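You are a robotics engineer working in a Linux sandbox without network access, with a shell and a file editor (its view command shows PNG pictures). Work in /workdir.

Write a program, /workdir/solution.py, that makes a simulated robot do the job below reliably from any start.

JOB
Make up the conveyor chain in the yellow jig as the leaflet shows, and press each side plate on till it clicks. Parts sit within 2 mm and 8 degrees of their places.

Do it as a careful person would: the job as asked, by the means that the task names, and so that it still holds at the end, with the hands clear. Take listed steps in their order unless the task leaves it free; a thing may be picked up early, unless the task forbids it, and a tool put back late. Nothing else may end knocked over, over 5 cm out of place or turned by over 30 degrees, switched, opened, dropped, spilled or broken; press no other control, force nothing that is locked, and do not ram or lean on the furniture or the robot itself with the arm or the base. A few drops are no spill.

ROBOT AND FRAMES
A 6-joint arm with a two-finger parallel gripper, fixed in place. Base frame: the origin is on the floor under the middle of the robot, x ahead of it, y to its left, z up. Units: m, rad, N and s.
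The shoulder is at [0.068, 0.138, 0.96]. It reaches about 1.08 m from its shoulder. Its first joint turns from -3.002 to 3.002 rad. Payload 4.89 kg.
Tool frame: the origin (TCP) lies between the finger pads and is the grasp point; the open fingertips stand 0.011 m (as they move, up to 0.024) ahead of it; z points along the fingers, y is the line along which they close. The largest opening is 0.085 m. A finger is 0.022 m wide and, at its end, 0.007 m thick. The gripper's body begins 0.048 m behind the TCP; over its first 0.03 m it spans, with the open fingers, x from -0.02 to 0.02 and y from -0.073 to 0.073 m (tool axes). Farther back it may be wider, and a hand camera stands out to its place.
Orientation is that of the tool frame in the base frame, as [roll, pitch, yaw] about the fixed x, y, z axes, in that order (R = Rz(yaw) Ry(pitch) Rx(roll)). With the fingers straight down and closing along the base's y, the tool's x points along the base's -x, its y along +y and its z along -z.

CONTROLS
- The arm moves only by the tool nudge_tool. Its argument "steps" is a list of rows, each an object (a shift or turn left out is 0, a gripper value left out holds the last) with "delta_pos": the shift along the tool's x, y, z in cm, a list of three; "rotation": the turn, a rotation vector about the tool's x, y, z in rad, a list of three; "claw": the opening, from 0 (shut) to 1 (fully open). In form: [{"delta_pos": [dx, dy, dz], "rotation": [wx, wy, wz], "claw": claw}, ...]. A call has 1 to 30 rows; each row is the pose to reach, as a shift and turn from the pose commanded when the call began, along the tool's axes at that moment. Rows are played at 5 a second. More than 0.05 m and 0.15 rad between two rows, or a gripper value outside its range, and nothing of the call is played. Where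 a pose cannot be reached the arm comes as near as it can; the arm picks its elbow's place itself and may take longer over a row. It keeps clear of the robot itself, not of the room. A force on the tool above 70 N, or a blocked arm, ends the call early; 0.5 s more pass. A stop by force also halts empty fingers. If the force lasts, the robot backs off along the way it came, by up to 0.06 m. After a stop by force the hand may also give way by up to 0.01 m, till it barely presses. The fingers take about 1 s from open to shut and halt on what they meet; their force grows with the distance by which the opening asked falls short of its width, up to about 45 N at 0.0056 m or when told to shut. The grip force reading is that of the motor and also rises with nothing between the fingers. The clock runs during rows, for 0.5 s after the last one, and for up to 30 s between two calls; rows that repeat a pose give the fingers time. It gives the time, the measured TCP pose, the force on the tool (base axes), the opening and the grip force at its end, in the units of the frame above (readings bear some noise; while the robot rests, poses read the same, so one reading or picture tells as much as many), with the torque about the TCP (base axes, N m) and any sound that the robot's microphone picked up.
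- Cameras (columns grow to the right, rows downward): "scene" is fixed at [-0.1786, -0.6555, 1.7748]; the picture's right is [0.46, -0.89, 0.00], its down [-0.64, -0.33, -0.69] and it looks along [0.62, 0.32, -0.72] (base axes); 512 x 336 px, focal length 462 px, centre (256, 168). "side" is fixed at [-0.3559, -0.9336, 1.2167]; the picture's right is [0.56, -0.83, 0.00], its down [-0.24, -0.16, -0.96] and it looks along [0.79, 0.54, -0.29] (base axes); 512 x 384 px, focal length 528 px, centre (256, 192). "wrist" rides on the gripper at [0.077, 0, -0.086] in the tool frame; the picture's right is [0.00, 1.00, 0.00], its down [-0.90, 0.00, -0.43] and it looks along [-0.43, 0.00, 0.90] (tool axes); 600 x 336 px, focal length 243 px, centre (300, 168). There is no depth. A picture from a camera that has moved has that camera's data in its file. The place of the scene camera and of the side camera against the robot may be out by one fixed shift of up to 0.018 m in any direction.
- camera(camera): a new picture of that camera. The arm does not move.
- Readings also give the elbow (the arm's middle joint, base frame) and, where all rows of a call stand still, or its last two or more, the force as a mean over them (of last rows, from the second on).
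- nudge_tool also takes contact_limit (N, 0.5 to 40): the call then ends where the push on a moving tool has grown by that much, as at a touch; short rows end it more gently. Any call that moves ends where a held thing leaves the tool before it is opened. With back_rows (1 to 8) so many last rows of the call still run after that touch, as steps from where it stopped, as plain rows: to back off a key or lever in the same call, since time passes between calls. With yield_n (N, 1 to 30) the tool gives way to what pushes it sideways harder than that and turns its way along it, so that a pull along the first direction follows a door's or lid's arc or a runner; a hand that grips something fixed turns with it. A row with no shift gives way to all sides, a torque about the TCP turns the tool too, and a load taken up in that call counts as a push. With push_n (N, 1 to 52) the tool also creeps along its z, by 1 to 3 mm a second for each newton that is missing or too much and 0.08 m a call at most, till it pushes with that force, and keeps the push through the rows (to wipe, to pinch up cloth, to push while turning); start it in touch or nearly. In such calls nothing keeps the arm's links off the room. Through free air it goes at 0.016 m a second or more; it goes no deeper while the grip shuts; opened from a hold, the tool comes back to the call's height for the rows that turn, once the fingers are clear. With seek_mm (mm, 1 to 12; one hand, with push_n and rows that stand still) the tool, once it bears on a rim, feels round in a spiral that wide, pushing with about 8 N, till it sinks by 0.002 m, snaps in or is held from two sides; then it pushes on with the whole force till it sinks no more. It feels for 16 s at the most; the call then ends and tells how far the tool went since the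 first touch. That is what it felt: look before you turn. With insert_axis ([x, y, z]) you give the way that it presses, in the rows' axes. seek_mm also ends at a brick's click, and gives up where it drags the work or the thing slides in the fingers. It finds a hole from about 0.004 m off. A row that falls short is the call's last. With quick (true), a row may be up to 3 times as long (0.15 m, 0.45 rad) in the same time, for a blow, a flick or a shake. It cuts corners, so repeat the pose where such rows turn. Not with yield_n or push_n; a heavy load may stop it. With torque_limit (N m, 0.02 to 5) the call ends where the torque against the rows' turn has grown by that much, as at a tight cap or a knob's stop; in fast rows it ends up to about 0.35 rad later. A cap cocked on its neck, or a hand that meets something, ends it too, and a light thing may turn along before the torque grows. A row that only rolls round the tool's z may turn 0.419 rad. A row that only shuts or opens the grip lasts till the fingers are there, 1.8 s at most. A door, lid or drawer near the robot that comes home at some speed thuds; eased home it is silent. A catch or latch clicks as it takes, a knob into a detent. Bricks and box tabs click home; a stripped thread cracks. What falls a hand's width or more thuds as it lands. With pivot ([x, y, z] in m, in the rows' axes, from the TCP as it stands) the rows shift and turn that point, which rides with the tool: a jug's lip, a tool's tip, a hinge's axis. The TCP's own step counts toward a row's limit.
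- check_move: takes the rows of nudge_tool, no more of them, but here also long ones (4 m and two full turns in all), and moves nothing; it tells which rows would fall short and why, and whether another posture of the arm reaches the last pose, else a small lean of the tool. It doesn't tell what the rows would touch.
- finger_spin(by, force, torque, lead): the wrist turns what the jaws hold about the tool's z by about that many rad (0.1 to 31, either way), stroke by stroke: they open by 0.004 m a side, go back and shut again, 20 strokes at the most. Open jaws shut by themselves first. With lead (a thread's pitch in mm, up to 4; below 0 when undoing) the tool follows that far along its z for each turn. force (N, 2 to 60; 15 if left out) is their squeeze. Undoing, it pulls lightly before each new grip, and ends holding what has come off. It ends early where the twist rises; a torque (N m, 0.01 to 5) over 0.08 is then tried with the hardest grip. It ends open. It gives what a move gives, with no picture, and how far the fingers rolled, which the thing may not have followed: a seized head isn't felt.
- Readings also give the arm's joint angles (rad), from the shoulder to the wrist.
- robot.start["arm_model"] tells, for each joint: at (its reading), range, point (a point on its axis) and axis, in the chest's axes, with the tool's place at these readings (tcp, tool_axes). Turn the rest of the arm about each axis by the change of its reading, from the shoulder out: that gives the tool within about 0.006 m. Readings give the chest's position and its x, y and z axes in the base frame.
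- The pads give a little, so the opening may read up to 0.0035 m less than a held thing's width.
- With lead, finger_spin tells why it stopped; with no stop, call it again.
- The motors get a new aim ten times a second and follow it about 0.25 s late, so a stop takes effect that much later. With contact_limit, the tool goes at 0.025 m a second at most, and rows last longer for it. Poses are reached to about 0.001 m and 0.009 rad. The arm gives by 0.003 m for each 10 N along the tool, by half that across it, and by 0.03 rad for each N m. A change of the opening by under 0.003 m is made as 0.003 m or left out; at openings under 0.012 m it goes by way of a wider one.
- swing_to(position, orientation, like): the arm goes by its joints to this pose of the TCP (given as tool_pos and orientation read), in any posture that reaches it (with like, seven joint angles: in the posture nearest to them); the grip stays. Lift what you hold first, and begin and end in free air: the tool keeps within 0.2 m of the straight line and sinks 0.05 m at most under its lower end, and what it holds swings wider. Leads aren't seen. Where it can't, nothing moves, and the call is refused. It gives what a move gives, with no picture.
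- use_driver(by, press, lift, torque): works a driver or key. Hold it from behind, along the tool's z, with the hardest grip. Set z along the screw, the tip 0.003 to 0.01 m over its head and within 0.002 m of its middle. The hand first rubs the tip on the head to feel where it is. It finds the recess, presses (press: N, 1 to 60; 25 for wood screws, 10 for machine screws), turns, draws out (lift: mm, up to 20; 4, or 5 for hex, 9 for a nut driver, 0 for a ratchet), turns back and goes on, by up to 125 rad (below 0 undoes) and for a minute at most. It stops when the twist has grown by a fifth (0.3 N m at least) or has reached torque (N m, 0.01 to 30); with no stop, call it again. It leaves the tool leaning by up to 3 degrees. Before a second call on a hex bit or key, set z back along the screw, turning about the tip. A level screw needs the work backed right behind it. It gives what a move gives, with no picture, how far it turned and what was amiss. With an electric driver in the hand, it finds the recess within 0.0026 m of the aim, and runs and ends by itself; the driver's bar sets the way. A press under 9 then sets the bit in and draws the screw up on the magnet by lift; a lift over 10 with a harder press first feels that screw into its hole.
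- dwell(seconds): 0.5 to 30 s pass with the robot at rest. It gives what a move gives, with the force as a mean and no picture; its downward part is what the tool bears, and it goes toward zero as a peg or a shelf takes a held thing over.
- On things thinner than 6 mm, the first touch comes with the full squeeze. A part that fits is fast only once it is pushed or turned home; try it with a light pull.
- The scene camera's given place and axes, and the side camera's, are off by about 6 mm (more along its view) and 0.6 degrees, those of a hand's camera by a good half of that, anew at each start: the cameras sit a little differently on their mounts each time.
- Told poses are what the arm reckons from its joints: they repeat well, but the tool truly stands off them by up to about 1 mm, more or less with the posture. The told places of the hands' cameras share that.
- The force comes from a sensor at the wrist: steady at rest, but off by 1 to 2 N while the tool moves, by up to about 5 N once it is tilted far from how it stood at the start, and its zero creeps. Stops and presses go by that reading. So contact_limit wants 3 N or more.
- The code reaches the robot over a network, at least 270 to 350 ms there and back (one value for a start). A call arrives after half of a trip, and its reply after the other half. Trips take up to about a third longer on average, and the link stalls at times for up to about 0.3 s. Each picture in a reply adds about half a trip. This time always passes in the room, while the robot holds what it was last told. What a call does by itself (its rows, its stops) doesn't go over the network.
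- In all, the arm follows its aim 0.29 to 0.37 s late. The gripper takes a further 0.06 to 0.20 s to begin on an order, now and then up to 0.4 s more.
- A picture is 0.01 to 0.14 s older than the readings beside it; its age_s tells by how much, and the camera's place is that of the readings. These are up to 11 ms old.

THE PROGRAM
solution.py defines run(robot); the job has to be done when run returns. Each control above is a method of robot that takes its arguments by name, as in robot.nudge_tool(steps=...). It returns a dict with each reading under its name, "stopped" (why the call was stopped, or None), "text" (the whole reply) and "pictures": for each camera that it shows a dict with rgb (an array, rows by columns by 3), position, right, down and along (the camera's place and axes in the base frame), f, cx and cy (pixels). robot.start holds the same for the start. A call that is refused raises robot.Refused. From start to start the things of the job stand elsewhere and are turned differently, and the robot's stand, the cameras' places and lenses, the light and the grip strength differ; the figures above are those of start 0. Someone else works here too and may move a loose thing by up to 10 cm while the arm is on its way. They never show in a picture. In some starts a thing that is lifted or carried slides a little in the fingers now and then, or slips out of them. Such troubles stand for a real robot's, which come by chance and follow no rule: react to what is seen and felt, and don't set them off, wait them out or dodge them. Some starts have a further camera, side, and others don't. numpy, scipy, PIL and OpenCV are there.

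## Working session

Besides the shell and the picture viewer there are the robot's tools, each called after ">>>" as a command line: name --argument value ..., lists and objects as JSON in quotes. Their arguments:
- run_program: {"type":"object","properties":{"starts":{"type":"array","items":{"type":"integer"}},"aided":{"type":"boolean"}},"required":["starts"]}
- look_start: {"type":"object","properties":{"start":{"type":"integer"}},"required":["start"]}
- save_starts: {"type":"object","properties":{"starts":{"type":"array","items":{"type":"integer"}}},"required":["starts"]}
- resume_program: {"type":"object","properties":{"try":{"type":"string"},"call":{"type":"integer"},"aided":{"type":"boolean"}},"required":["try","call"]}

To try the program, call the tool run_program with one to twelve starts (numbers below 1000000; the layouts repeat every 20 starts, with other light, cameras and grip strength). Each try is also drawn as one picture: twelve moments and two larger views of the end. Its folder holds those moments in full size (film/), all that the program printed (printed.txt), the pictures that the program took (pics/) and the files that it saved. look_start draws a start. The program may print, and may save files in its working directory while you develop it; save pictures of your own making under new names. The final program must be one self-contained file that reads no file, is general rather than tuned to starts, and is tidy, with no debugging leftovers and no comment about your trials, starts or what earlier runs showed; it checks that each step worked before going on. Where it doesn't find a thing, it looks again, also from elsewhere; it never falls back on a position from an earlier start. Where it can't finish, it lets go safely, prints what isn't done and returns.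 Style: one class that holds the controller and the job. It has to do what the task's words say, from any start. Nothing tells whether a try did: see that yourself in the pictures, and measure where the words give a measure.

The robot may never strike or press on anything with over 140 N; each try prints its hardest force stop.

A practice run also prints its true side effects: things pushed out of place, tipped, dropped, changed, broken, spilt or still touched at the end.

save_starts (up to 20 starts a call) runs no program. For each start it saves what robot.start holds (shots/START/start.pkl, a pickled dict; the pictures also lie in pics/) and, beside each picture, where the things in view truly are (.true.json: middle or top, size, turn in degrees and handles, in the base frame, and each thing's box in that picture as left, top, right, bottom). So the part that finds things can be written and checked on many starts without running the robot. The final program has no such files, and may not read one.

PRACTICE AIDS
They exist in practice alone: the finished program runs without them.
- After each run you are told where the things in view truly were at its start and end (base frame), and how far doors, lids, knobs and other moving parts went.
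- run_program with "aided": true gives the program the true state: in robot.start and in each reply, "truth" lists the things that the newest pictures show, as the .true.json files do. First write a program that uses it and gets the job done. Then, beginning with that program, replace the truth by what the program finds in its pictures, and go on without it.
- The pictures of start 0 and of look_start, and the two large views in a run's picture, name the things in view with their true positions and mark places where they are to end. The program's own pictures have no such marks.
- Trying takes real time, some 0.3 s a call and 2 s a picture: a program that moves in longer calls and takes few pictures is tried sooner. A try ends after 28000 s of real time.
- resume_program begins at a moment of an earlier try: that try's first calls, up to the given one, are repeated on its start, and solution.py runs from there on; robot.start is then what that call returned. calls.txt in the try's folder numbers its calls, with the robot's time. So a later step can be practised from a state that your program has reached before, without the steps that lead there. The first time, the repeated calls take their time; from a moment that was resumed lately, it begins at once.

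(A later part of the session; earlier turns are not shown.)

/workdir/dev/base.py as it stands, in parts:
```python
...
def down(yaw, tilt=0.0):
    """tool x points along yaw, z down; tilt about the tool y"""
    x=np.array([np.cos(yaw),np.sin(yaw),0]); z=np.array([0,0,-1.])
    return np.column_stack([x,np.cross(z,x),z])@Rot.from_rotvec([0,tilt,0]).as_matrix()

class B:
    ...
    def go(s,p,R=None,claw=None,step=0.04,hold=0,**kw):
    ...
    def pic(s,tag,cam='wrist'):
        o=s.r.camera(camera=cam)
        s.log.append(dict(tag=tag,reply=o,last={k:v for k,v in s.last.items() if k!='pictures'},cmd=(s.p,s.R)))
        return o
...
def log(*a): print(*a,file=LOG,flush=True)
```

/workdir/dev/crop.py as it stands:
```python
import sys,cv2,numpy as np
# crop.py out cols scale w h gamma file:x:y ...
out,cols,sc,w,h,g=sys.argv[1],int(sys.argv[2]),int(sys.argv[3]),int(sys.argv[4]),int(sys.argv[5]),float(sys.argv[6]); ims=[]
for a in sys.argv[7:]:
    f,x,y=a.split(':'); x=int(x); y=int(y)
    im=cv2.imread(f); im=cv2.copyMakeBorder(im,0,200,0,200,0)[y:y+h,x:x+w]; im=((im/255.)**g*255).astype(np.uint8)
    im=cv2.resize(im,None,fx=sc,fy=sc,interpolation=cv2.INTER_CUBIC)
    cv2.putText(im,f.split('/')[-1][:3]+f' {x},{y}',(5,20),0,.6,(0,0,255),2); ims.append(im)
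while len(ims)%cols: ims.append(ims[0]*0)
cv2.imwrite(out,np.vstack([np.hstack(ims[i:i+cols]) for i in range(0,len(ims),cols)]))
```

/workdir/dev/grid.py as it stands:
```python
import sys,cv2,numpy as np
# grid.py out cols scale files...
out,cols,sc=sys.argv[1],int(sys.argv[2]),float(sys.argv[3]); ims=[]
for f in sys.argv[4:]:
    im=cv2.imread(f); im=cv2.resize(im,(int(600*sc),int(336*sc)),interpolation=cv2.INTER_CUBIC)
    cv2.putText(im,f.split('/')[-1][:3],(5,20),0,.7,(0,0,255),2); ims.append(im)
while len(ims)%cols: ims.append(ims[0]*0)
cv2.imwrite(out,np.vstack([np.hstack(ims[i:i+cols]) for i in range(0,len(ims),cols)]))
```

```bash
cd /workdir; cat > dev/jigfit.py <<'E'
import pickle,numpy as np,cv2,sys
from scipy.spatial.transform import Rotation as Rot
from scipy.optimize import least_squares
from scipy.ndimage import map_coordinates,gaussian_filter1d
np.set_printoptions(precision=2,suppress=True,linewidth=200)
def model(g,cam):
    # g: pitch, pl, pw, L, W, depth   (mm) ; origin on the top
    P=[];T=[];K=[]
    pitch,pl,pw,L,W,dep=g
    for cx,hl,hw,sg in[(-2*pitch,pl/2,pw/2,1),(0,pl/2,pw/2,1),(2*pitch,pl/2,pw/2,1),(0,L/2,W/2,-1)]:
        for ax,s in((0,1),(0,-1),(1,1),(1,-1)):
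            n=np.zeros(3); n[ax]=s; t=np.zeros(3); t[1-ax]=1
            half=(hl,hw); N={(1,0):5,(1,1):12,(-1,0):12,(-1,1):40}[sg,ax]
            for u in np.linspace(-1,1,N):
                P.append(np.array([cx,0,0])+n*half[ax]+t*u*(half[1-ax]-4)); T.append(n*sg); K.append(sg)
    return np.array(P),np.array(T),np.array(K)
def proj(x,v,P):
    C=v['C']@Rot.from_rotvec(x[3:6]/1000).as_matrix(); o=v['o']+v['C']@x[:3]
    W=P@Rot.from_rotvec([x[20]/1000,x[21]/1000,0]).as_matrix().T@Rot.from_rotvec([0,0,x[9]/1000]).as_matrix().T+x[6:9]
    q=(W-o)@C; u=q[:,:2]/q[:,2:]
    u=u*(1+x[11]/1000*(u**2).sum(1,keepdims=True))
    return u*(243.3+x[10])+[299.5+x[18],167.5+x[19]]
for s in (4,14,16,17):
    L=[e for e in pickle.load(open(f'runs/005_start{s}/log.pkl','rb')) if e['tag']=='jig']
    j=[t for t in L[0]['reply']['truth'] if t['name']=='chain jig'][0]
    V=[]
    for e in L:
        w=e['reply']['pictures']['wrist']; C=np.array([w['right'],w['down'],w['along']]).T
        im=w['rgb'].astype(float)
        V.append(dict(C=Rot.from_matrix(C).as_matrix(),o=w['position']*1000,Y=im[...,0]-im[...,2],rgb=w['rgb']))
    x=np.r_[np.zeros(6),np.array(j['centre'][:2])*1000,755,np.radians(j['yaw'])*1000,0,0,38.1,58,20,320,70,3,0,0,0,0,0]
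    for it,rg in enumerate((12,8,5,3,3,3,3)):
        obs=[]
        for v in V:
            P,T,K=model(x[12:18],None)
            cam=Rot.from_rotvec([0,0,x[9]/1000]).as_matrix().T@(v['o']-x[6:9])
            wall=((cam-P)*T).sum(1)<0
            low=wall&(K>0); ok=~(((cam-P)*T).sum(1)<15)|(K>0)
            P[low,2]=-x[17]
            u=proj(x,v,P); tt=proj(x,v,P+np.cross(T,[0,0,1]))-u; n=np.c_[tt[:,1],-tt[:,0]]; n/=np.linalg.norm(n,axis=1,keepdims=True)
            n*=np.sign(((proj(x,v,P+T)-u)*n).sum(1))[:,None]
            ok&=(u[:,0]>8)&(u[:,0]<592)&(u[:,1]>8)&((u[:,1]<195)|((abs(u[:,0]-300)<70)&(u[:,1]<320)))
            ds=np.arange(-rg-2,rg+2.01,.25); S=u[:,None]+n[:,None]*ds[None,:,None]
            pr=map_coordinates(v['Y'],[S[...,1],S[...,0]],order=1); g=gaussian_filter1d(pr,3,axis=1,order=1)[:,8:-8]*4
            k=g.argmax(1); ok&=(g.max(1)>8)&(k>0)&(k<g.shape[1]-1)
            obs.append((ok,low,u+n*ds[8:-8][k][:,None],n))
        free=list(range(10))+([12,13,14,15,16,17] if it>1 else [])+([10,11,18,19,20,21] if it>4 else [])
        def res(y,split=False):
            z=x.copy(); z[free]=y; P0,_,_=model(z[12:18],None); r=[]
            for v,(ok,low,m,n) in zip(V,obs):
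                P=P0.copy(); P[low,2]=-z[17]
                r.append(((proj(z,v,P[ok])-m[ok])*n[ok]).sum(1))
            return r if split else np.concatenate(r)
        o=least_squares(res,x[free],loss='cauchy',f_scale=max(.3,rg/8),diff_step=None); x[free]=o.x
        if it in(4,6): print(s,it,len(o.fun),np.median(abs(o.fun)).round(3),'mount',x[:6],'jig',x[6:10],'f,k',x[10:12],'geo',x[12:18],x[18:22])
    print(np.array([np.median(abs(r)) for r in res(o.x,True)]))
E
python dev/jigfit.py;  python dev/grid.py dev/a.png 3 1 $(for s in 4 14 16 17; do ls runs/005_start$s/pics/*wrist.png | sed -n 2,4p; done)
```

```text
4 4 1782 0.252 mount [ 0.33  1.8   9.26 -6.    6.66 -1.4 ] jig [ 508.61  339.92  757.98 -784.18] f,k [0. 0.] geo [ 38.05  57.07  18.82 316.32  67.45  -0.13] [0. 0. 0. 0.]
4 6 1779 0.246 mount [ 0.57  1.57 10.14  0.33  7.39 -1.83] jig [ 508.63  339.94  758.12 -784.15] f,k [-1.62 -0.18] geo [ 38.09  57.16  18.86 316.21  67.46  -0.08] [ 0.57 -2.03 -5.66  0.02]
[0.26 0.3  0.28 0.25 0.2  0.26 0.26 0.25 0.74 0.02 0.03 0.23 0.22 0.25 0.25]
14 4 1798 0.25 mount [-1.05 -0.95  3.2  -1.11  0.68  3.63] jig [ 438.38  480.81  757.94 -785.56] f,k [0. 0.] geo [ 38.1   57.04  18.9  316.83  67.74   0.2 ] [0. 0. 0. 0.]
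14 6 1800 0.245 mount [-1.15 -1.21  5.22  8.76  1.02  3.61] jig [ 438.39  480.83  758.08 -785.5 ] f,k [-3.29 -0.76] geo [ 38.12  57.15  18.93 316.87  67.7    0.25] [-0.07 -2.88 -6.04  0.02]
[0.22 0.29 0.23 0.25 0.26 0.24 0.26 0.24 0.48 0.23 0.24 0.02 0.24 0.29 0.24]
16 4 1818 0.25 mount [-1.96  2.46  4.68 -0.32 -1.59 -8.42] jig [  586.8   -402.95   757.15 -2356.15] f,k [0. 0.] geo [ 38.04  56.93  18.75 316.19  67.51  -0.18] [0. 0. 0. 0.]
16 6 1819 0.243 mount [-1.87  2.18  7.01  9.6  -0.8  -8.49] jig [  586.83  -402.96   757.02 -2356.13] f,k [-3.79  0.4 ] geo [ 38.09  56.99  18.78 316.71  67.6   -0.29] [ 0.35 -2.79 -7.99 -0.02]
[0.24 0.22 0.49 0.26 0.25 0.24 0.26 0.24 0.24 0.03 0.25 0.02 0.24 0.22 0.23]
17 4 1865 0.245 mount [ 0.82  0.88 -3.65 -1.05  3.9   1.67] jig [ 473.54  445.51  757.55 -785.26] f,k [0. 0.] geo [ 38.04  56.82  18.83 316.61  67.75  -0.94] [0. 0. 0. 0.]
17 6 1862 0.237 mount [ 0.85  0.29 -2.14  7.1   4.8   1.5 ] jig [ 473.55  445.53  757.4  -785.1 ] f,k [-2.08 -0.36] geo [ 38.08  56.92  18.86 316.77  67.74  -0.92] [ 0.25 -2.75 -6.92  0.47]
[0.24 0.03 0.5  0.02 0.21 0.25 0.25 0.02 0.48 0.03 0.25 0.06 0.24 0.27 0.19]
```

View /workdir/dev/a.png

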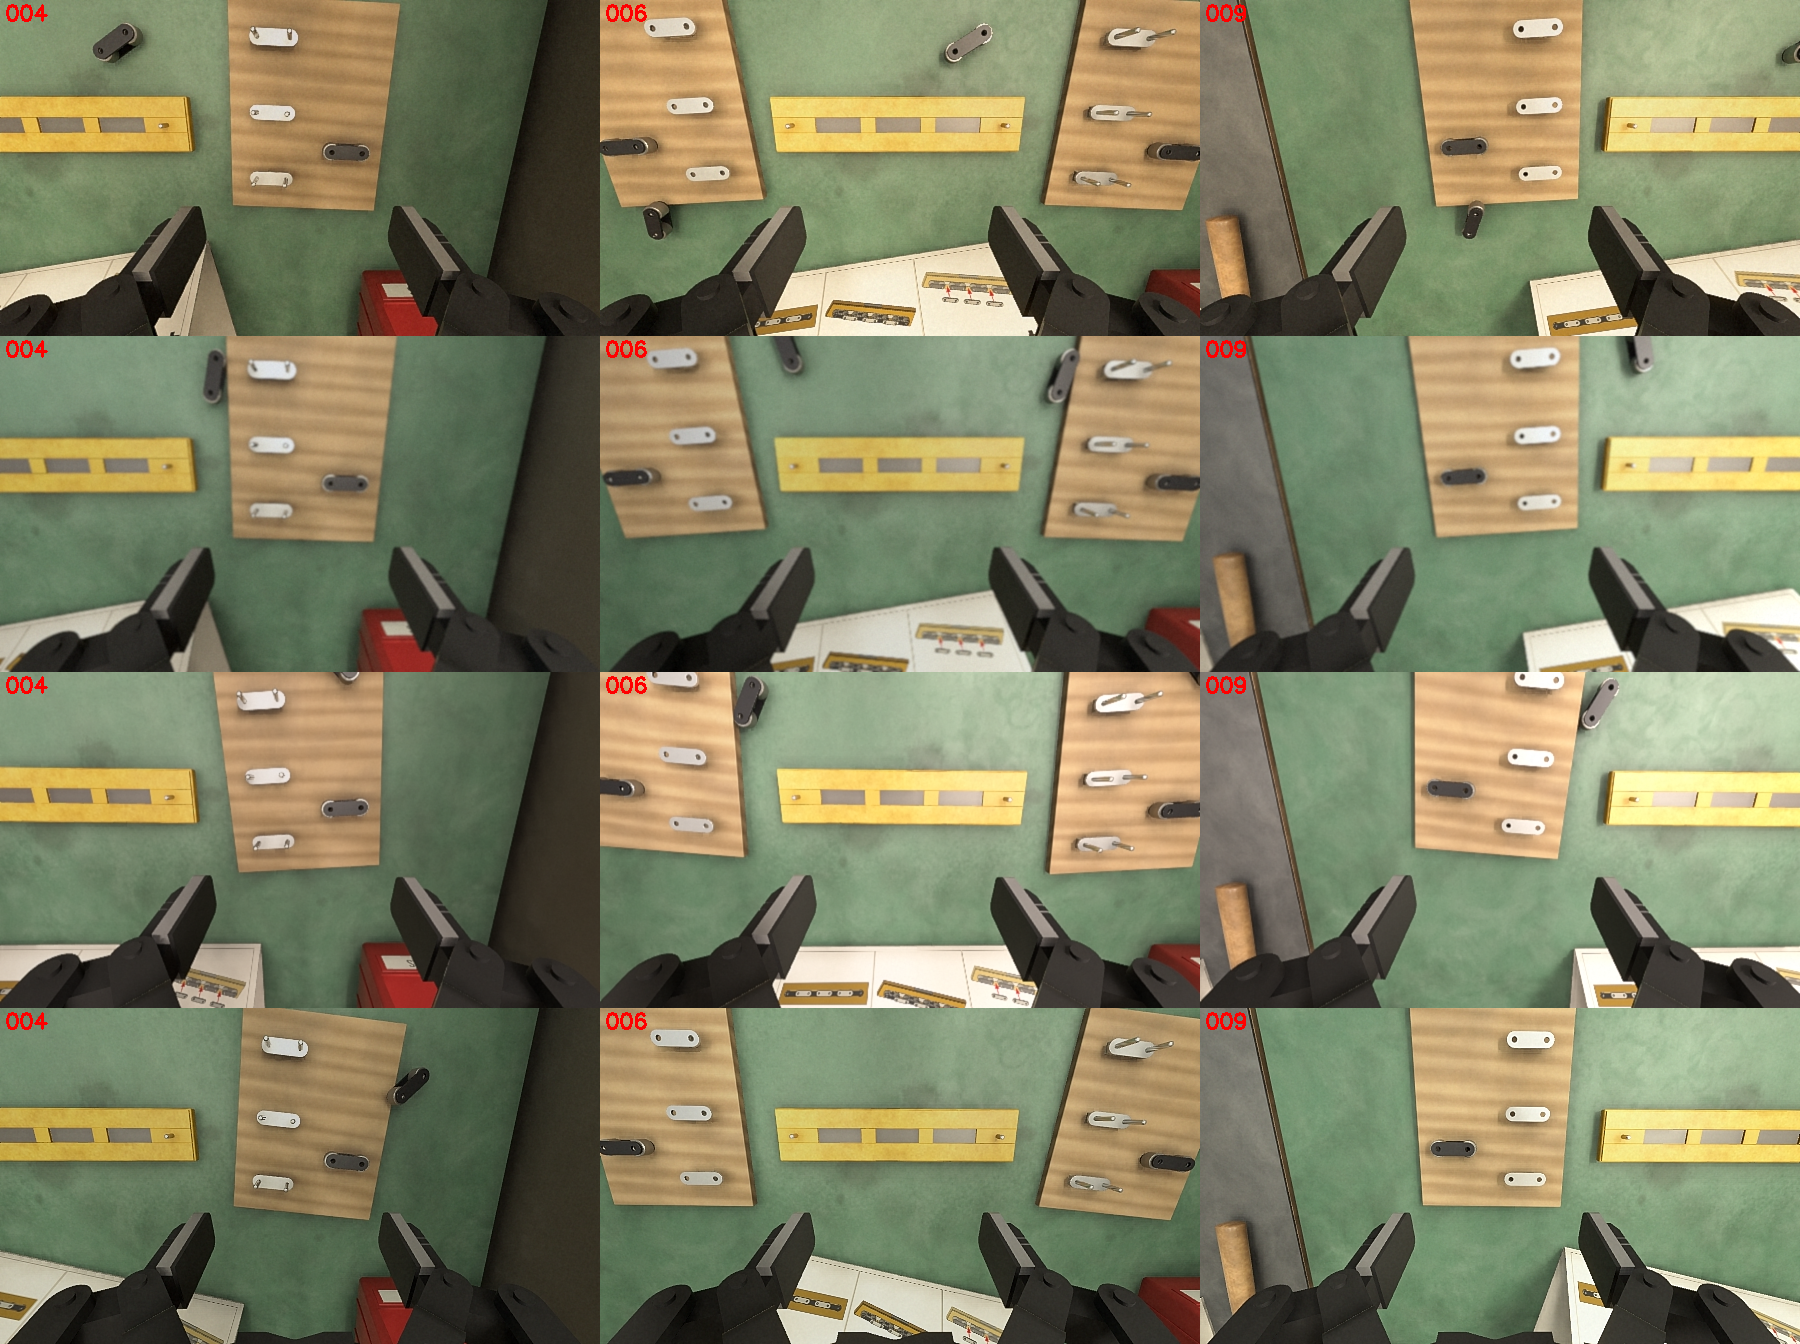

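```bash
cd /workdir; F=($(ls runs/005_start17/pics/*wrist.png)); python dev/grid.py dev/b.png 3 .8 ${F[@]:7:1} ${F[@]:8:1} ${F[@]:12:1} ${F[@]:20:1} ${F[@]:22:1} ${F[@]:24:1}; python dev/crop.py dev/a.png 2 5 150 100 1 ${F[7]}:225:0 ${F[7]}:225:100 ${F[17]}:200:110 ${F[8]}:225:130
```

```text
(no output)
```

View /workdir/dev/a.png

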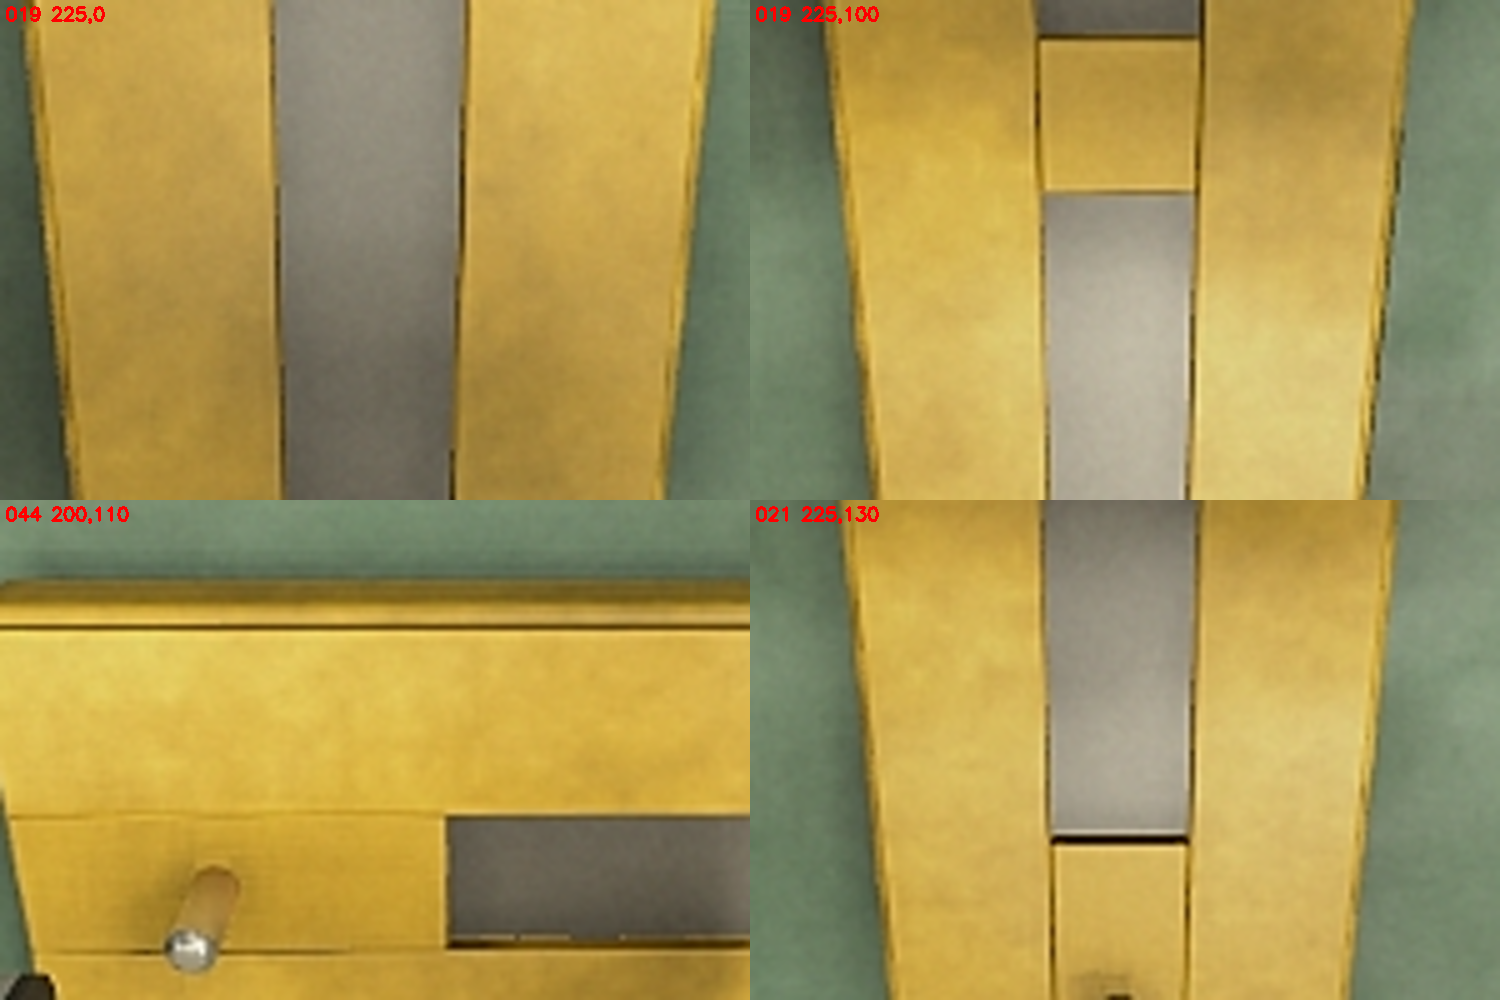

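View /workdir/dev/b.png

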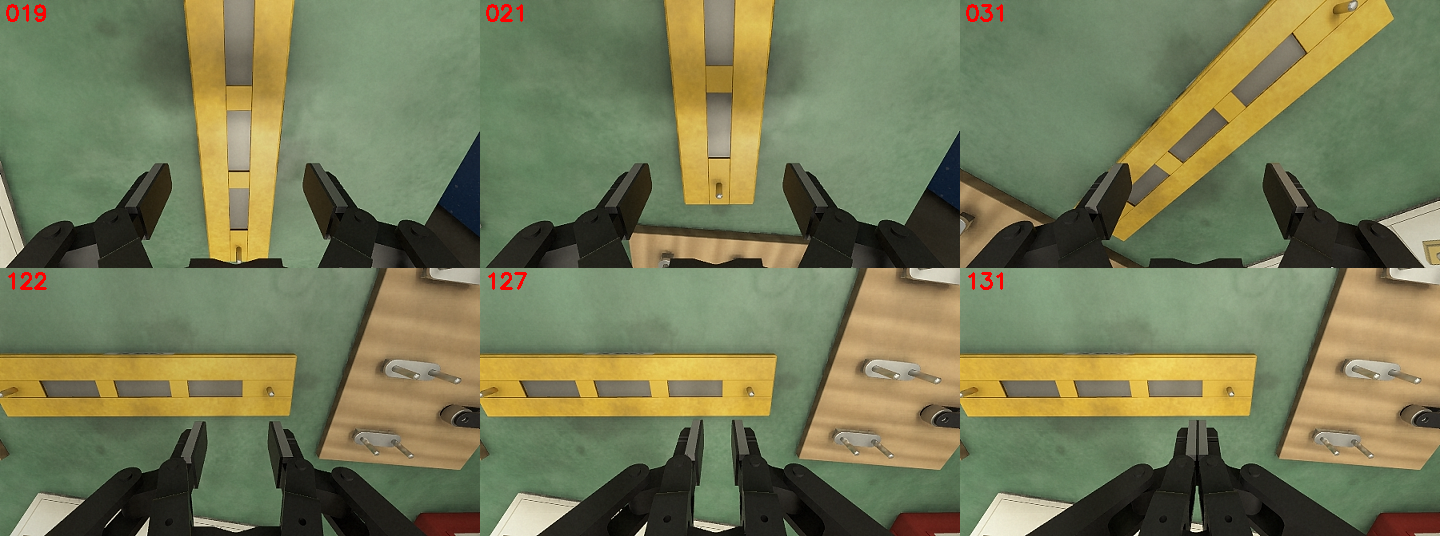

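```bash
cd /workdir; cat > dev/jigfit.py <<'E'
import pickle,numpy as np,cv2,sys
from scipy.spatial.transform import Rotation as Rot
from scipy.ndimage import map_coordinates,gaussian_filter1d
np.set_printoptions(precision=2,suppress=True,linewidth=220)
def gn(res,x,sc,n=6):
    for _ in range(n):
        r=res(x); J=np.array([(res(x+e*1e-3)-r)/1e-3 for e in np.eye(len(x))]).T
        w=1/(1+(r/sc)**2); H=J.T@(J*w[:,None])+1e-6*np.eye(len(x))
        x=x-np.linalg.solve(H,J.T@(w*r))
    return x,res(x)
def model(g):
    P=[];T=[];K=[]
    pitch,pl,pw,L,W,dep=g
    for cx,hl,hw,sg in[(-2*pitch,pl/2,pw/2,1),(0,pl/2,pw/2,1),(2*pitch,pl/2,pw/2,1),(0,L/2,W/2,-1)]:
        for ax,s in((0,1),(0,-1),(1,1),(1,-1)):
            n=np.zeros(3); n[ax]=s; t=np.zeros(3); t[1-ax]=1
            half=(hl,hw); N={(1,0):5,(1,1):12,(-1,0):12,(-1,1):40}[sg,ax]
            P.append(np.array([cx,0,0])+n*half[ax]+np.outer(np.linspace(-1,1,N),t)*(half[1-ax]-4)); T+=[n*sg]*N; K+=[sg]*N
    return np.vstack(P),np.array(T),np.array(K)
def proj(x,v,P):
    C=v['C']@Rot.from_rotvec(x[3:6]/1000).as_matrix(); o=v['o']+v['C']@x[:3]
    W=P@Rot.from_rotvec([x[20]/1000,x[21]/1000,0]).as_matrix().T@Rot.from_rotvec([0,0,x[9]/1000]).as_matrix().T+x[6:9]
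    q=(W-o)@C; u=q[:,:2]/q[:,2:]
    u=u*(1+x[11]/1000*(u**2).sum(1,keepdims=True))
    return u*(243.3+x[10])+[299.5+x[18],167.5+x[19]]
out={}
for s in (4,14,16,17):
    L=[e for e in pickle.load(open(f'runs/005_start{s}/log.pkl','rb')) if e['tag']=='jig']
    j=[t for t in L[0]['reply']['truth'] if t['name']=='chain jig'][0]
    V=[]
    for e in L:
        w=e['reply']['pictures']['wrist']; C=np.array([w['right'],w['down'],w['along']]).T
        im=w['rgb'].astype(float)
        V.append(dict(C=Rot.from_matrix(C).as_matrix(),o=w['position']*1000,Y=im[...,0]-im[...,2],rgb=w['rgb']))
    x=np.r_[np.zeros(6),np.array(j['centre'][:2])*1000,757,np.radians(j['yaw'])*1000,0,0,38.1,57,19,316,66,0,0,0,0,0,0]
    for it,rg in enumerate((12,8,5,3,3,3,3)):
        obs=[]
        for v in V:
            P,T,K=model(x[12:18])
            cam=Rot.from_rotvec([0,0,x[9]/1000]).as_matrix().T@(v['o']-x[6:9])
            sl=((cam-P)*T).sum(1)/cam[2]
            low=(sl<0)&(K>0); ok=(sl>.6)|(K>0)
            u=proj(x,v,P); tt=proj(x,v,P+np.cross(T,[0,0,1]))-u; n=np.c_[tt[:,1],-tt[:,0]]; n/=np.linalg.norm(n,axis=1,keepdims=True)
            n*=np.sign(((proj(x,v,P+T)-u)*n).sum(1))[:,None]
            ok&=(u[:,0]>8)&(u[:,0]<592)&(u[:,1]>8)&((u[:,1]<195)|((abs(u[:,0]-300)<70)&(u[:,1]<315)))
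            ds=np.arange(-rg-2,rg+2.01,.25); S=u[:,None]+n[:,None]*ds[None,:,None]
            pr=map_coordinates(v['Y'],[S[...,1],S[...,0]],order=1); g=gaussian_filter1d(pr,3,axis=1,order=1)[:,8:-8]*4
            k=g.argmax(1); ok&=(g.max(1)>8)&(k>0)&(k<g.shape[1]-1); k=k.clip(1,g.shape[1]-2); i=np.arange(len(k))
            a,b,c=g[i,k-1],g[i,k],g[i,k+1]; d=ds[8:-8][k]+.25*np.clip(.5*(a-c)/(a-2*b+c-1e-9),-1,1)
            obs.append((ok,low,u+n*d[:,None],n))
        free=list(range(10))+([13,14,15,16] if it>1 else [])+([10,11,12,17,20,21] if it>4 else [])
        def res(y,split=False):
            z=x.copy(); z[free]=y; P0,_,_=model(z[12:18]); r=[]
            for v,(ok,low,m,n) in zip(V,obs):
                P=P0.copy(); P[low,2]=-z[17]
                r.append(((proj(z,v,P[ok])-m[ok])*n[ok]).sum(1))
            return r if split else np.concatenate(r)
        y,r=gn(res,x[free],max(.3,rg/8)); x[free]=y
        if it in(4,6): print(s,it,len(r),np.median(abs(r)).round(3),'mount',x[:6],'jig',x[6:10],'f,k',x[10:12],'geo',x[12:18],x[20:22])
        if it==4: out[s]=x.copy()
    print(np.array([np.median(abs(r)) for r in res(y,True)]))
pickle.dump(out,open('dev/cal005.pkl','wb'))
E
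python dev/jigfit.py
```

```text
4 4 1303 0.194 mount [ 0.34  2.05  8.95 -4.59  6.67 -1.46] jig [ 508.62  339.95  758.24 -783.95] f,k [0. 0.] geo [ 38.1   57.19  18.91 316.34  66.52   0.  ] [0. 0.]
4 6 1302 0.192 mount [ 0.41  2.11  8.78 -3.86  6.16 -1.6 ] jig [ 508.61  339.95  758.26 -783.96] f,k [0.41 1.66] geo [ 38.08  57.32  18.97 315.72  66.19   0.42] [ 1.57 -0.18]
[0.18 0.26 0.3  0.24 0.19 0.25 0.21 0.17 0.35 0.12 0.12 0.11 0.17 0.22 0.18]
14 4 1324 0.195 mount [-1.09 -0.75  2.93 -0.21  0.85  3.23] jig [ 438.4   480.81  758.11 -784.89] f,k [0. 0.] geo [ 38.1   56.99  18.85 317.03  66.98   0.  ] [0. 0.]
14 6 1322 0.176 mount [-1.1  -0.66  2.82  0.5   0.92  3.31] jig [ 438.39  480.82  758.32 -785.02] f,k [0.22 0.37] geo [ 38.12  57.26  19.   316.35  66.46   0.64] [-0.23 -0.08]
[0.15 0.28 0.1  0.17 0.29 0.18 0.26 0.18 0.33 0.14 0.16 0.13 0.11 0.45 0.16]
16 4 1327 0.155 mount [-2.03  2.55  4.39  0.58 -1.35 -8.43] jig [  586.78  -402.95   757.28 -2356.04] f,k [0. 0.] geo [ 38.1   57.09  18.84 316.51  66.29   0.  ] [0. 0.]
16 6 1327 0.145 mount [-2.03  2.66  4.37  1.22 -1.35 -8.43] jig [  586.79  -402.94   757.37 -2356.09] f,k [0.06 0.98] geo [ 38.07  57.16  18.88 316.05  66.12   0.23] [-0.51 -0.33]
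[0.11 0.14 0.23 0.31 0.17 0.12 0.15 0.15 0.16 0.11 0.19 0.1  0.1  0.16 0.13]
17 4 1364 0.17 mount [ 0.8   1.22 -3.8   1.32  4.18  1.36] jig [ 473.54  445.51  757.98 -785.09] f,k [0. 0.] geo [ 38.1   57.28  19.06 315.94  66.09   0.  ] [0. 0.]
17 6 1366 0.139 mount [ 0.7   0.97 -4.64 -0.1   4.71  1.6 ] jig [ 473.55  445.5   757.78 -785.  ] f,k [1.39 0.1 ] geo [ 38.06  57.06  18.98 316.16  66.43  -0.44] [-0.16  0.75]
[0.09 0.13 0.34 0.1  0.13 0.16 0.13 0.13 0.3  0.1  0.17 0.1  0.12 0.34 0.13]
```

```bash
cd /workdir; cat > dev/partfit.py <<'E'
import pickle,numpy as np,cv2,sys
from scipy.spatial.transform import Rotation as Rot
from scipy.ndimage import map_coordinates,gaussian_filter1d
np.set_printoptions(precision=2,suppress=True,linewidth=220)
H=19.05
def gn(res,x,sc,n=4):
    for _ in range(n):
        r=res(x); J=np.array([(res(x+e*1e-3)-r)/1e-3 for e in np.eye(len(x))]).T
        w=1/(1+(r/sc)**2); A=J.T@(J*w[:,None])+1e-1*np.eye(len(x))
        x=x-np.linalg.solve(A,J.T@(w*r))
    return x,res(x)
def rim(cx,h,r,z,n):
    a=(np.arange(n)+.5)*2*np.pi/n; N=np.c_[np.cos(a),np.sin(a),0*a]; P=N*r+np.c_[np.sign(N[:,0])*h+cx,0*a,z+0*a]
    if h:
        u=np.linspace(-h,h,20)
        for s in(1,-1): P=np.r_[P,np.c_[u,s*r+0*u,z+0*u]]; N=np.r_[N,np.tile([0,s,0],(20,1))]
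    return P,np.cross([0,0,1],N)
def geo(kind,g):
    if kind=='side plate': return [(0,H,g[0],0,3)],(g[1],3)
    if kind=='pin link': return [(0,H,g[0],0,3),(-H,0,g[1],3,g[2]),(H,0,g[1],3,g[2])],None
    return [(0,H,g[0],0,g[2]),(0,H,g[0],19-g[2],19),(-H,0,g[3],g[4],19-g[4]),(H,0,g[3],g[4],19-g[4])],(g[1],19)
def outline(kind,g,eye):
    S,hole=geo(kind,g); L=[]
    for cx,h,r,z0,z1 in S:
        n=40 if r>5 else 12
        L+=[rim(cx,h,r,z1,n)]
        if kind=='roller link': L+=[rim(cx,h,r,z0,n)]
        if not h:
            d=eye[:2]-[cx,0]
            for s in(1,-1):
                a=np.arctan2(d[1],d[0])+s*np.arccos(min(1,r/np.hypot(*d))); z=np.linspace(z0+1,z1-1,16)
                L.append((np.c_[cx+r*np.cos(a)+0*z,r*np.sin(a)+0*z,z],np.tile([0,0,1.],(16,1))))
    if hole: L+=[rim(s*H,0,*hole,16) for s in(1,-1)]
    P=np.vstack([l[0] for l in L]); T=np.vstack([l[1] for l in L])
    return P,T
def vis(kind,g,eye,P):
    d=eye-P; d/=np.linalg.norm(d,axis=1,keepdims=True); Q=P[:,None]+d[:,None]*np.arange(.7,50,1)[:,None]; ok=np.ones(len(P),bool)
    for cx,h,r,z0,z1 in geo(kind,g)[0]:
        ok&=~((np.hypot(np.maximum(abs(Q[...,0]-cx)-h,0),Q[...,1])<r-.03)&(Q[...,2]>z0)&(Q[...,2]<z1)).any(1)
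    return ok
cal=pickle.load(open('dev/cal005.pkl','rb')); tiles=[]
for kind,g0 in(('side plate',[9,3.3]),('pin link',[9,2.55,30]),('roller link',[9.3,3.3,2.5,11,3])):
  for s in(4,14,16,17):
    L=[e for e in pickle.load(open(f'runs/005_start{s}/log.pkl','rb')) if e['tag']==kind]; m=cal[s]
    for k in ((3,) if kind[0]!='r' else (9,)):
        V=[]
        for e in L[k:k+3]:
            w=e['reply']['pictures']['wrist']; C=Rot.from_matrix(np.array([w['right'],w['down'],w['along']]).T).as_matrix()
            V.append(dict(C=C@Rot.from_rotvec(m[3:6]/1000).as_matrix(),o=w['position']*1000+C@m[:3],rgb=w['rgb']))
        t=min((t for t in e['reply']['truth'] if t['name']==kind),key=lambda t:np.linalg.norm(t['centre']-e['cmd'][0]))
        x=np.r_[np.array(t['centre'][:2])*1000,t['foot_top_z'][0]*1000,t['yaw'],g0]; x0=x.copy()
        RR=lambda x:Rot.from_euler('z',x[3],degrees=True).as_matrix()
        def proj(x,v,P):
            q=(P@RR(x).T+x[:3]-v['o'])@v['C']; return q[:,:2]/q[:,2:]*243.3+[299.5,167.5]
        for it,rg in enumerate((2,1.5,1.5,1.25,1.25,1.25)):
            obs=[]
            for v in V:
                eye=RR(x).T@(v['o']-x[:3]); P,T=outline(kind,x[4:],eye); ok=vis(kind,x[4:],eye,P); v['vis']=ok.copy()
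                u=proj(x,v,P); tt=proj(x,v,P+T*.1)-u; n=np.c_[tt[:,1],-tt[:,0]]; n/=np.linalg.norm(n,axis=1,keepdims=True); v['u']=u
                ds=np.arange(-rg-2,rg+2.01,.25); S=u[:,None]+n[:,None]*ds[None,:,None]
                g=np.sqrt(sum((gaussian_filter1d(map_coordinates(np.sqrt(v['rgb'][...,c]*128.),[S[...,1],S[...,0]],order=1),2,axis=1,order=1)[:,8:-8]*4)**2 for c in range(3)))
                kk=g.argmax(1); ok&=(g.max(1)>4)&(kk>0)&(kk<g.shape[1]-1); kk=kk.clip(1,g.shape[1]-2); i=np.arange(len(kk))
                a,b,c=g[i,kk-1],g[i,kk],g[i,kk+1]; d=ds[8:-8][kk]+.25*np.clip(.5*(a-c)/(a-2*b+c-1e-9),-1,1)
                obs.append((ok,eye,u+n*d[:,None],n))
            nf=4 if it<1 else len(x)
            def res(y):
                z=np.r_[y,x[nf:]]
                return np.concatenate([((proj(z,v,outline(kind,z[4:],eye)[0][ok])-mm[ok])*n[ok]).sum(1) for v,(ok,eye,mm,n) in zip(V,obs)])
            y,r=gn(res,x[:nf].copy(),.4); x[:nf]=y
        print(kind,s,(x-x0)[:4],x[4:],np.median(abs(r)).round(2))
        if s in(14,17):
          for v,o in zip(V[1:],obs[1:]):
            c=(v['u'].min(0)+v['u'].max(0))/2; x1,y1=(c-[55,50]).astype(int); im=cv2.resize(np.sqrt(v['rgb'][y1:y1+100,x1:x1+110,::-1]*255.).astype(np.uint8),None,fx=4,fy=4,interpolation=cv2.INTER_CUBIC)
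            for p,a,b in zip(v['u'],v['vis'],o[0]):
                if a: cv2.circle(im,tuple(((p-[x1,y1]+.5)*4).astype(int)),1,(0,255,0) if b else (0,0,255),-1)
            tiles.append(im)
cv2.imwrite('dev/a.png',np.vstack([np.hstack(tiles[i:i+4]) for i in range(0,12,4)]))
E
python dev/partfit.py
```

```text
side plate 4 [-0.14  1.04  0.56  0.33] [8.87 3.24] 0.14
side plate 14 [ 0.09 -0.1   0.98  0.07] [9.05 2.81] 0.19
side plate 16 [ 0.39  0.34  0.24 -0.13] [8.95 3.08] 0.18
side plate 17 [-0.41 -0.45  0.35  0.56] [8.97 3.23] 0.16
pin link 4 [-0.49  0.    0.83  0.54] [ 8.85  2.85 29.31] 0.2
pin link 14 [ 0.68 -0.24  0.04  0.08] [ 9.1   2.77 30.64] 0.21
pin link 16 [-0.27  0.26  0.02 -0.02] [ 8.91  2.86 30.29] 0.21
pin link 17 [ 0.37  0.17 -0.28 -0.19] [ 8.86  2.88 29.8 ] 0.2
roller link 4 [-0.38  0.36  0.23  0.1 ] [ 9.02  2.88  1.51 10.34  3.46] 0.34
roller link 14 [ 0.59  0.17  0.11 -0.09] [ 8.8   2.77  2.13 10.85  4.19] 0.26
roller link 16 [-0.29  0.14  0.46 -0.24] [ 8.76  2.98  2.44 10.43  2.77] 0.3
roller link 17 [0.25 0.15 0.38 0.4 ] [ 9.02  3.26  1.77 10.44  2.3 ] 0.29
```

View /workdir/dev/a.png

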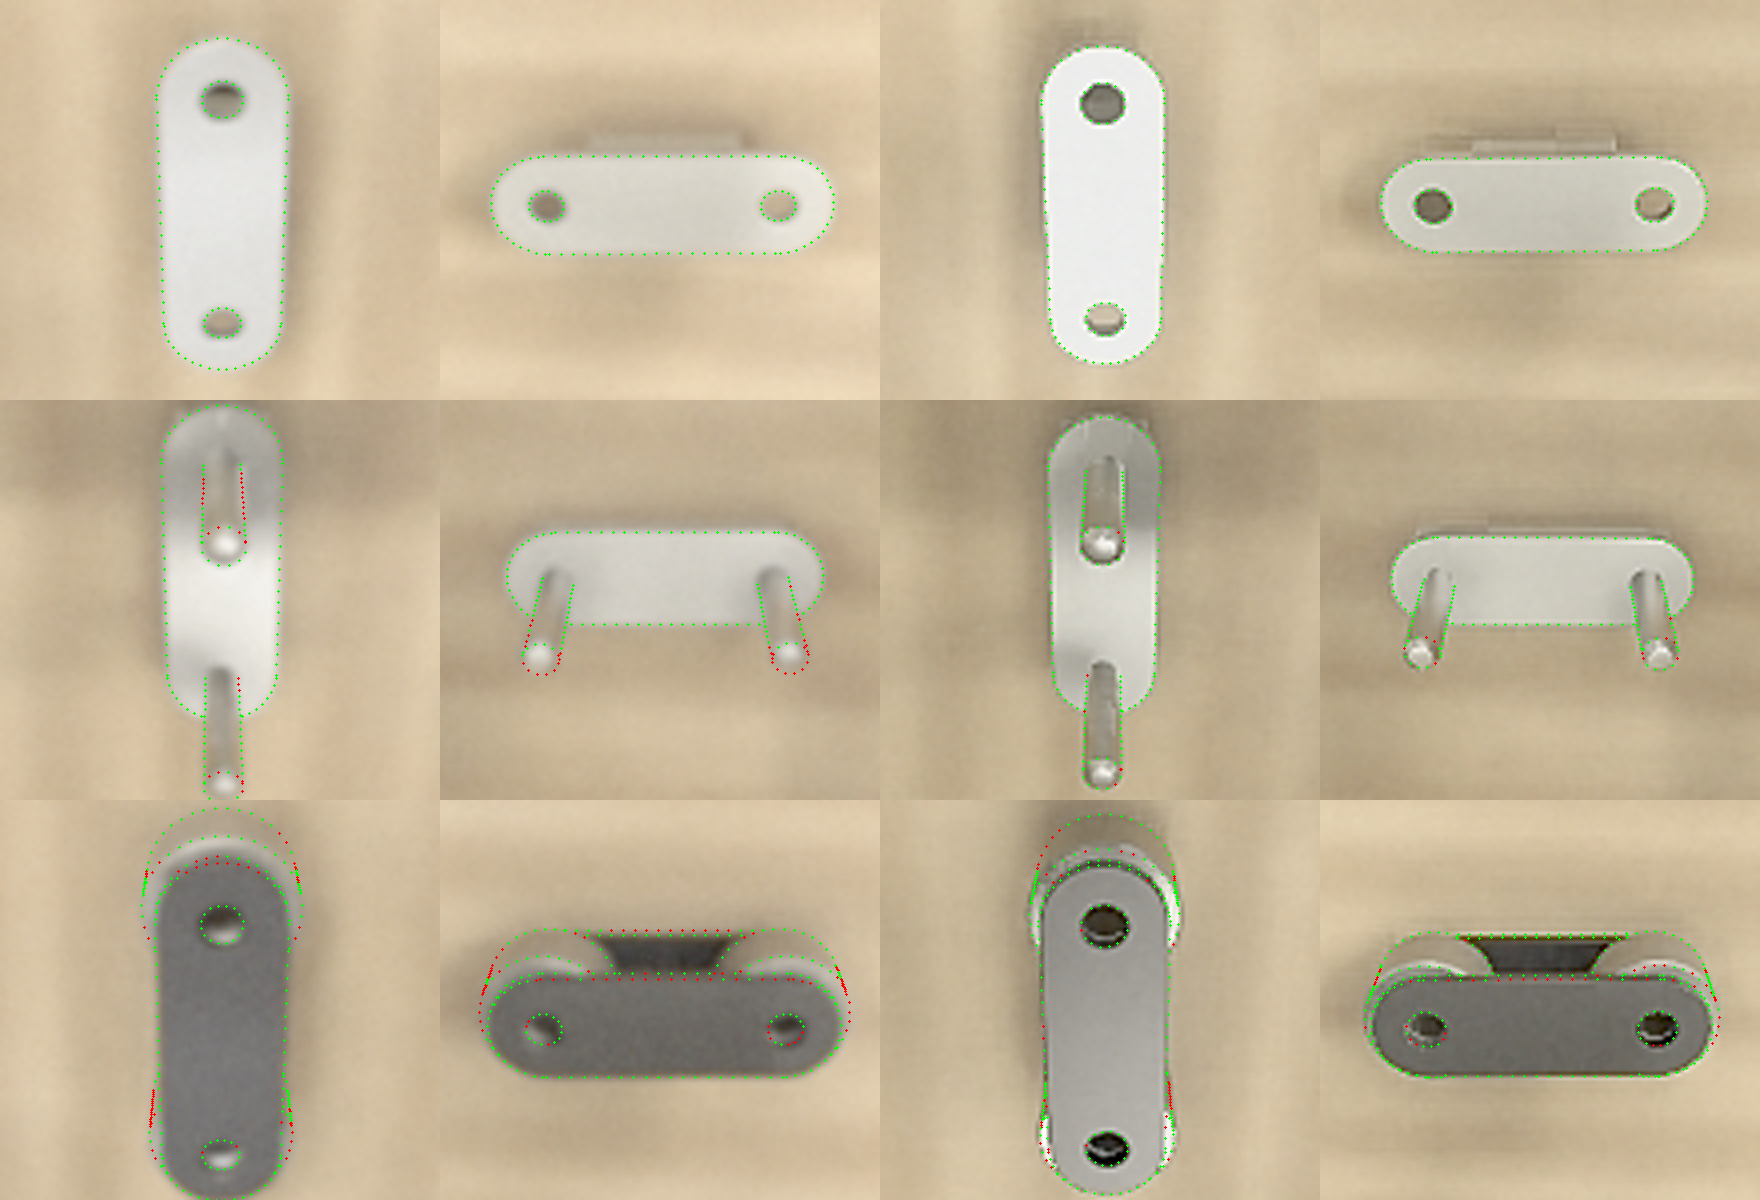

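```bash
cd /workdir; cat dev/base.py > solution.py; cat >> solution.py <<'E'
def run(robot):
    np.set_printoptions(precision=2,suppress=True)
    b=B(robot); T=robot.start['truth']
    get=lambda n:[t for t in T if t['name']==n]
    j=get('chain jig')[0]; a=np.radians(j['yaw']); c=np.array(j['centre']); c[2]=0.74
    ex=np.array([np.cos(a),np.sin(a),0]); ey=np.array([-np.sin(a),np.cos(a),0]); ez=np.array([0,0,1.]); E=np.array([ex,ey,ez])
    def cam():
        w=b.pic('x')['pictures']['wrist']; C=Rot.from_matrix(np.array([w['right'],w['down'],w['along']]).T).as_matrix()
        R=C@np.array([[0,1,0],[-.90282,0,-.43],[-.43,0,.90282]]); return w['position']-R@[.07605,.0002,-.0863],R
    b.go(c+ez*.28,down(a-np.pi/2)); b.go(c+ez*.08,hold=2,claw=0); p0=b.p.copy(); R0=b.R.copy()
    def rep(n):
        p,R=cam(); log(n,E@(b.p-p0)*1000,E@(p-p0)*1000,E@Rot.from_matrix(b.R@R0.T).as_rotvec()*1000,(E@Rot.from_matrix(R@R0.T).as_rotvec()*1000).round(1))
    rep('0')
    for n,d in(('x',ex),('y',ey),('z',ez)):
        for s in(1,-1):
            for i in range(8 if s>0 else 6):
                b.go(b.p+d*.0003*s,hold=1); rep(n)
    for s in(1,-1):
        for i in range(6):
            b.go(b.p,b.R@Rot.from_rotvec([0,0,.003*s]).as_matrix(),hold=1); rep('rz')
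    b.go(p0+ey*.022-ez*.025,R0)
    for k in range(3):
        b.go(b.p-ez*.02,step=(.005,.002,.001)[k],contact_limit=4); rep('touch'); b.go(b.p+ez*.01)
E
```

```text
(no output)
```

>>> run_program --starts '[4]' --aided true

```text
start 4: the program ran to its end; ended at 116 s after 121 calls; force stops 0; side effects: none; picture: runs/006_start4/film.png
truly, at the start (base frame, m): chain jig middle [0.509, 0.339, 0.757], turned -45.0 degrees; pin link middle [0.247, 0.46, 0.775], turned -48.0 degrees; pin link middle [0.309, 0.518, 0.775], turned -48.0 degrees; pin link middle [0.372, 0.575, 0.775], turned -48.0 degrees; roller link middle [0.382, 0.331, 0.75], turned -14.0 degrees; roller link middle [0.278, 0.618, 0.762], turned -48.0 degrees; roller link middle [0.84, 0.195, 0.756], turned 27.0 degrees; roller link middle [0.77, 0.116, 0.762], turned -42.0 degrees; side plate middle [0.612, 0.082, 0.766], turned -42.0 degrees; side plate middle [0.669, 0.145, 0.766], turned -42.0 degrees; side plate middle [0.726, 0.209, 0.766], turned -42.0 degrees; parts board middle [0.279, 0.551, 0.75], turned -48.0 degrees
truly, at the end (base frame, m): chain jig middle [0.509, 0.339, 0.757], turned -45.0 degrees; pin link middle [0.247, 0.46, 0.775], turned -48.0 degrees; pin link middle [0.309, 0.518, 0.775], turned -48.0 degrees; pin link middle [0.372, 0.575, 0.775], turned -48.0 degrees; roller link middle [0.382, 0.331, 0.75], turned -14.0 degrees; roller link middle [0.278, 0.618, 0.762], turned -48.0 degrees; roller link middle [0.84, 0.195, 0.756], turned 27.0 degrees; roller link middle [0.77, 0.116, 0.762], turned -42.0 degrees; side plate middle [0.612, 0.082, 0.766], turned -42.0 degrees; side plate middle [0.669, 0.145, 0.766], turned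 -42.0 degrees; side plate middle [0.726, 0.209, 0.766], turned -42.0 degrees; chain leaflet middle [0.742, 0.533, 0.873], turned -35.0 degrees; parts board middle [0.703, 0.115, 0.752], turned -42.0 degrees; parts board middle [0.279, 0.551, 0.75], turned -48.0 degrees
STOP time_s: 104.7
tool_pos: [0.5246, 0.3549, 0.782]
orientation: [-3.141, 0.0, -2.356]
contact_force: [0.4, -0.6, 0.9]
wrist_torque: [0.09, 0.04, 0.0]
opening: 0.0
gripper_force: 23.4
joint angles: [0.421, 0.539, 0.0, 1.908, 2.445, 1.571, -0.365]
elbow: [0.256, 0.0949, 1.325]
joints allow a turn about the tool's z of: [3.316, -2.618]
chest position: [-0.0001, -0.0002, 0.9599]
chest axes: [[1.0, 0.0, 0.0001], [0.0, 1.0, 0.0], [-0.0001, 0.0, 1.0]]
stopped in row 5: the force on the tool changed by as much as was asked; the commanded pose now lies on the row's line, as far along as the tool got
STOP time_s: 108.7
tool_pos: [0.5245, 0.3546, 0.7817]
orientation: [-3.141, 0.0, -2.356]
contact_force: [0.1, -0.2, 0.3]
wrist_torque: [0.02, 0.0, 0.0]
opening: 0.0
gripper_force: 23.8
joint angles: [0.421, 0.539, 0.0, 1.908, 2.445, 1.571, -0.365]
elbow: [0.2561, 0.095, 1.3248]
joints allow a turn about the tool's z of: [3.316, -2.618]
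chest position: [0.0, -0.0002, 0.9599]
chest axes: [[1.0, 0.0, 0.0], [0.0, 1.0, 0.0], [0.0, 0.0, 1.0]]
stopped in row 8: the force on the tool changed by as much as was asked; the commanded pose now lies on the row's line, as far along as the tool got
STOP time_s: 113.9
tool_pos: [0.5245, 0.355, 0.7819]
orientation: [-3.141, 0.0, -2.356]
contact_force: [0.2, -0.1, 0.6]
wrist_torque: [0.02, 0.03, 0.0]
opening: 0.0
gripper_force: 23.7
joint angles: [0.421, 0.538, 0.0, 1.908, 2.447, 1.571, -0.365]
elbow: [0.2561, 0.0951, 1.325]
joints allow a turn about the tool's z of: [3.316, -2.618]
chest position: [0.0, -0.0002, 0.9599]
chest axes: [[1.0, 0.0, 0.0], [0.0, 1.0, 0.0], [0.0, 0.0, 1.0]]
stopped in row 14: the force on the tool changed by as much as was asked; the commanded pose now lies on the row's line, as far along as the tool got
```

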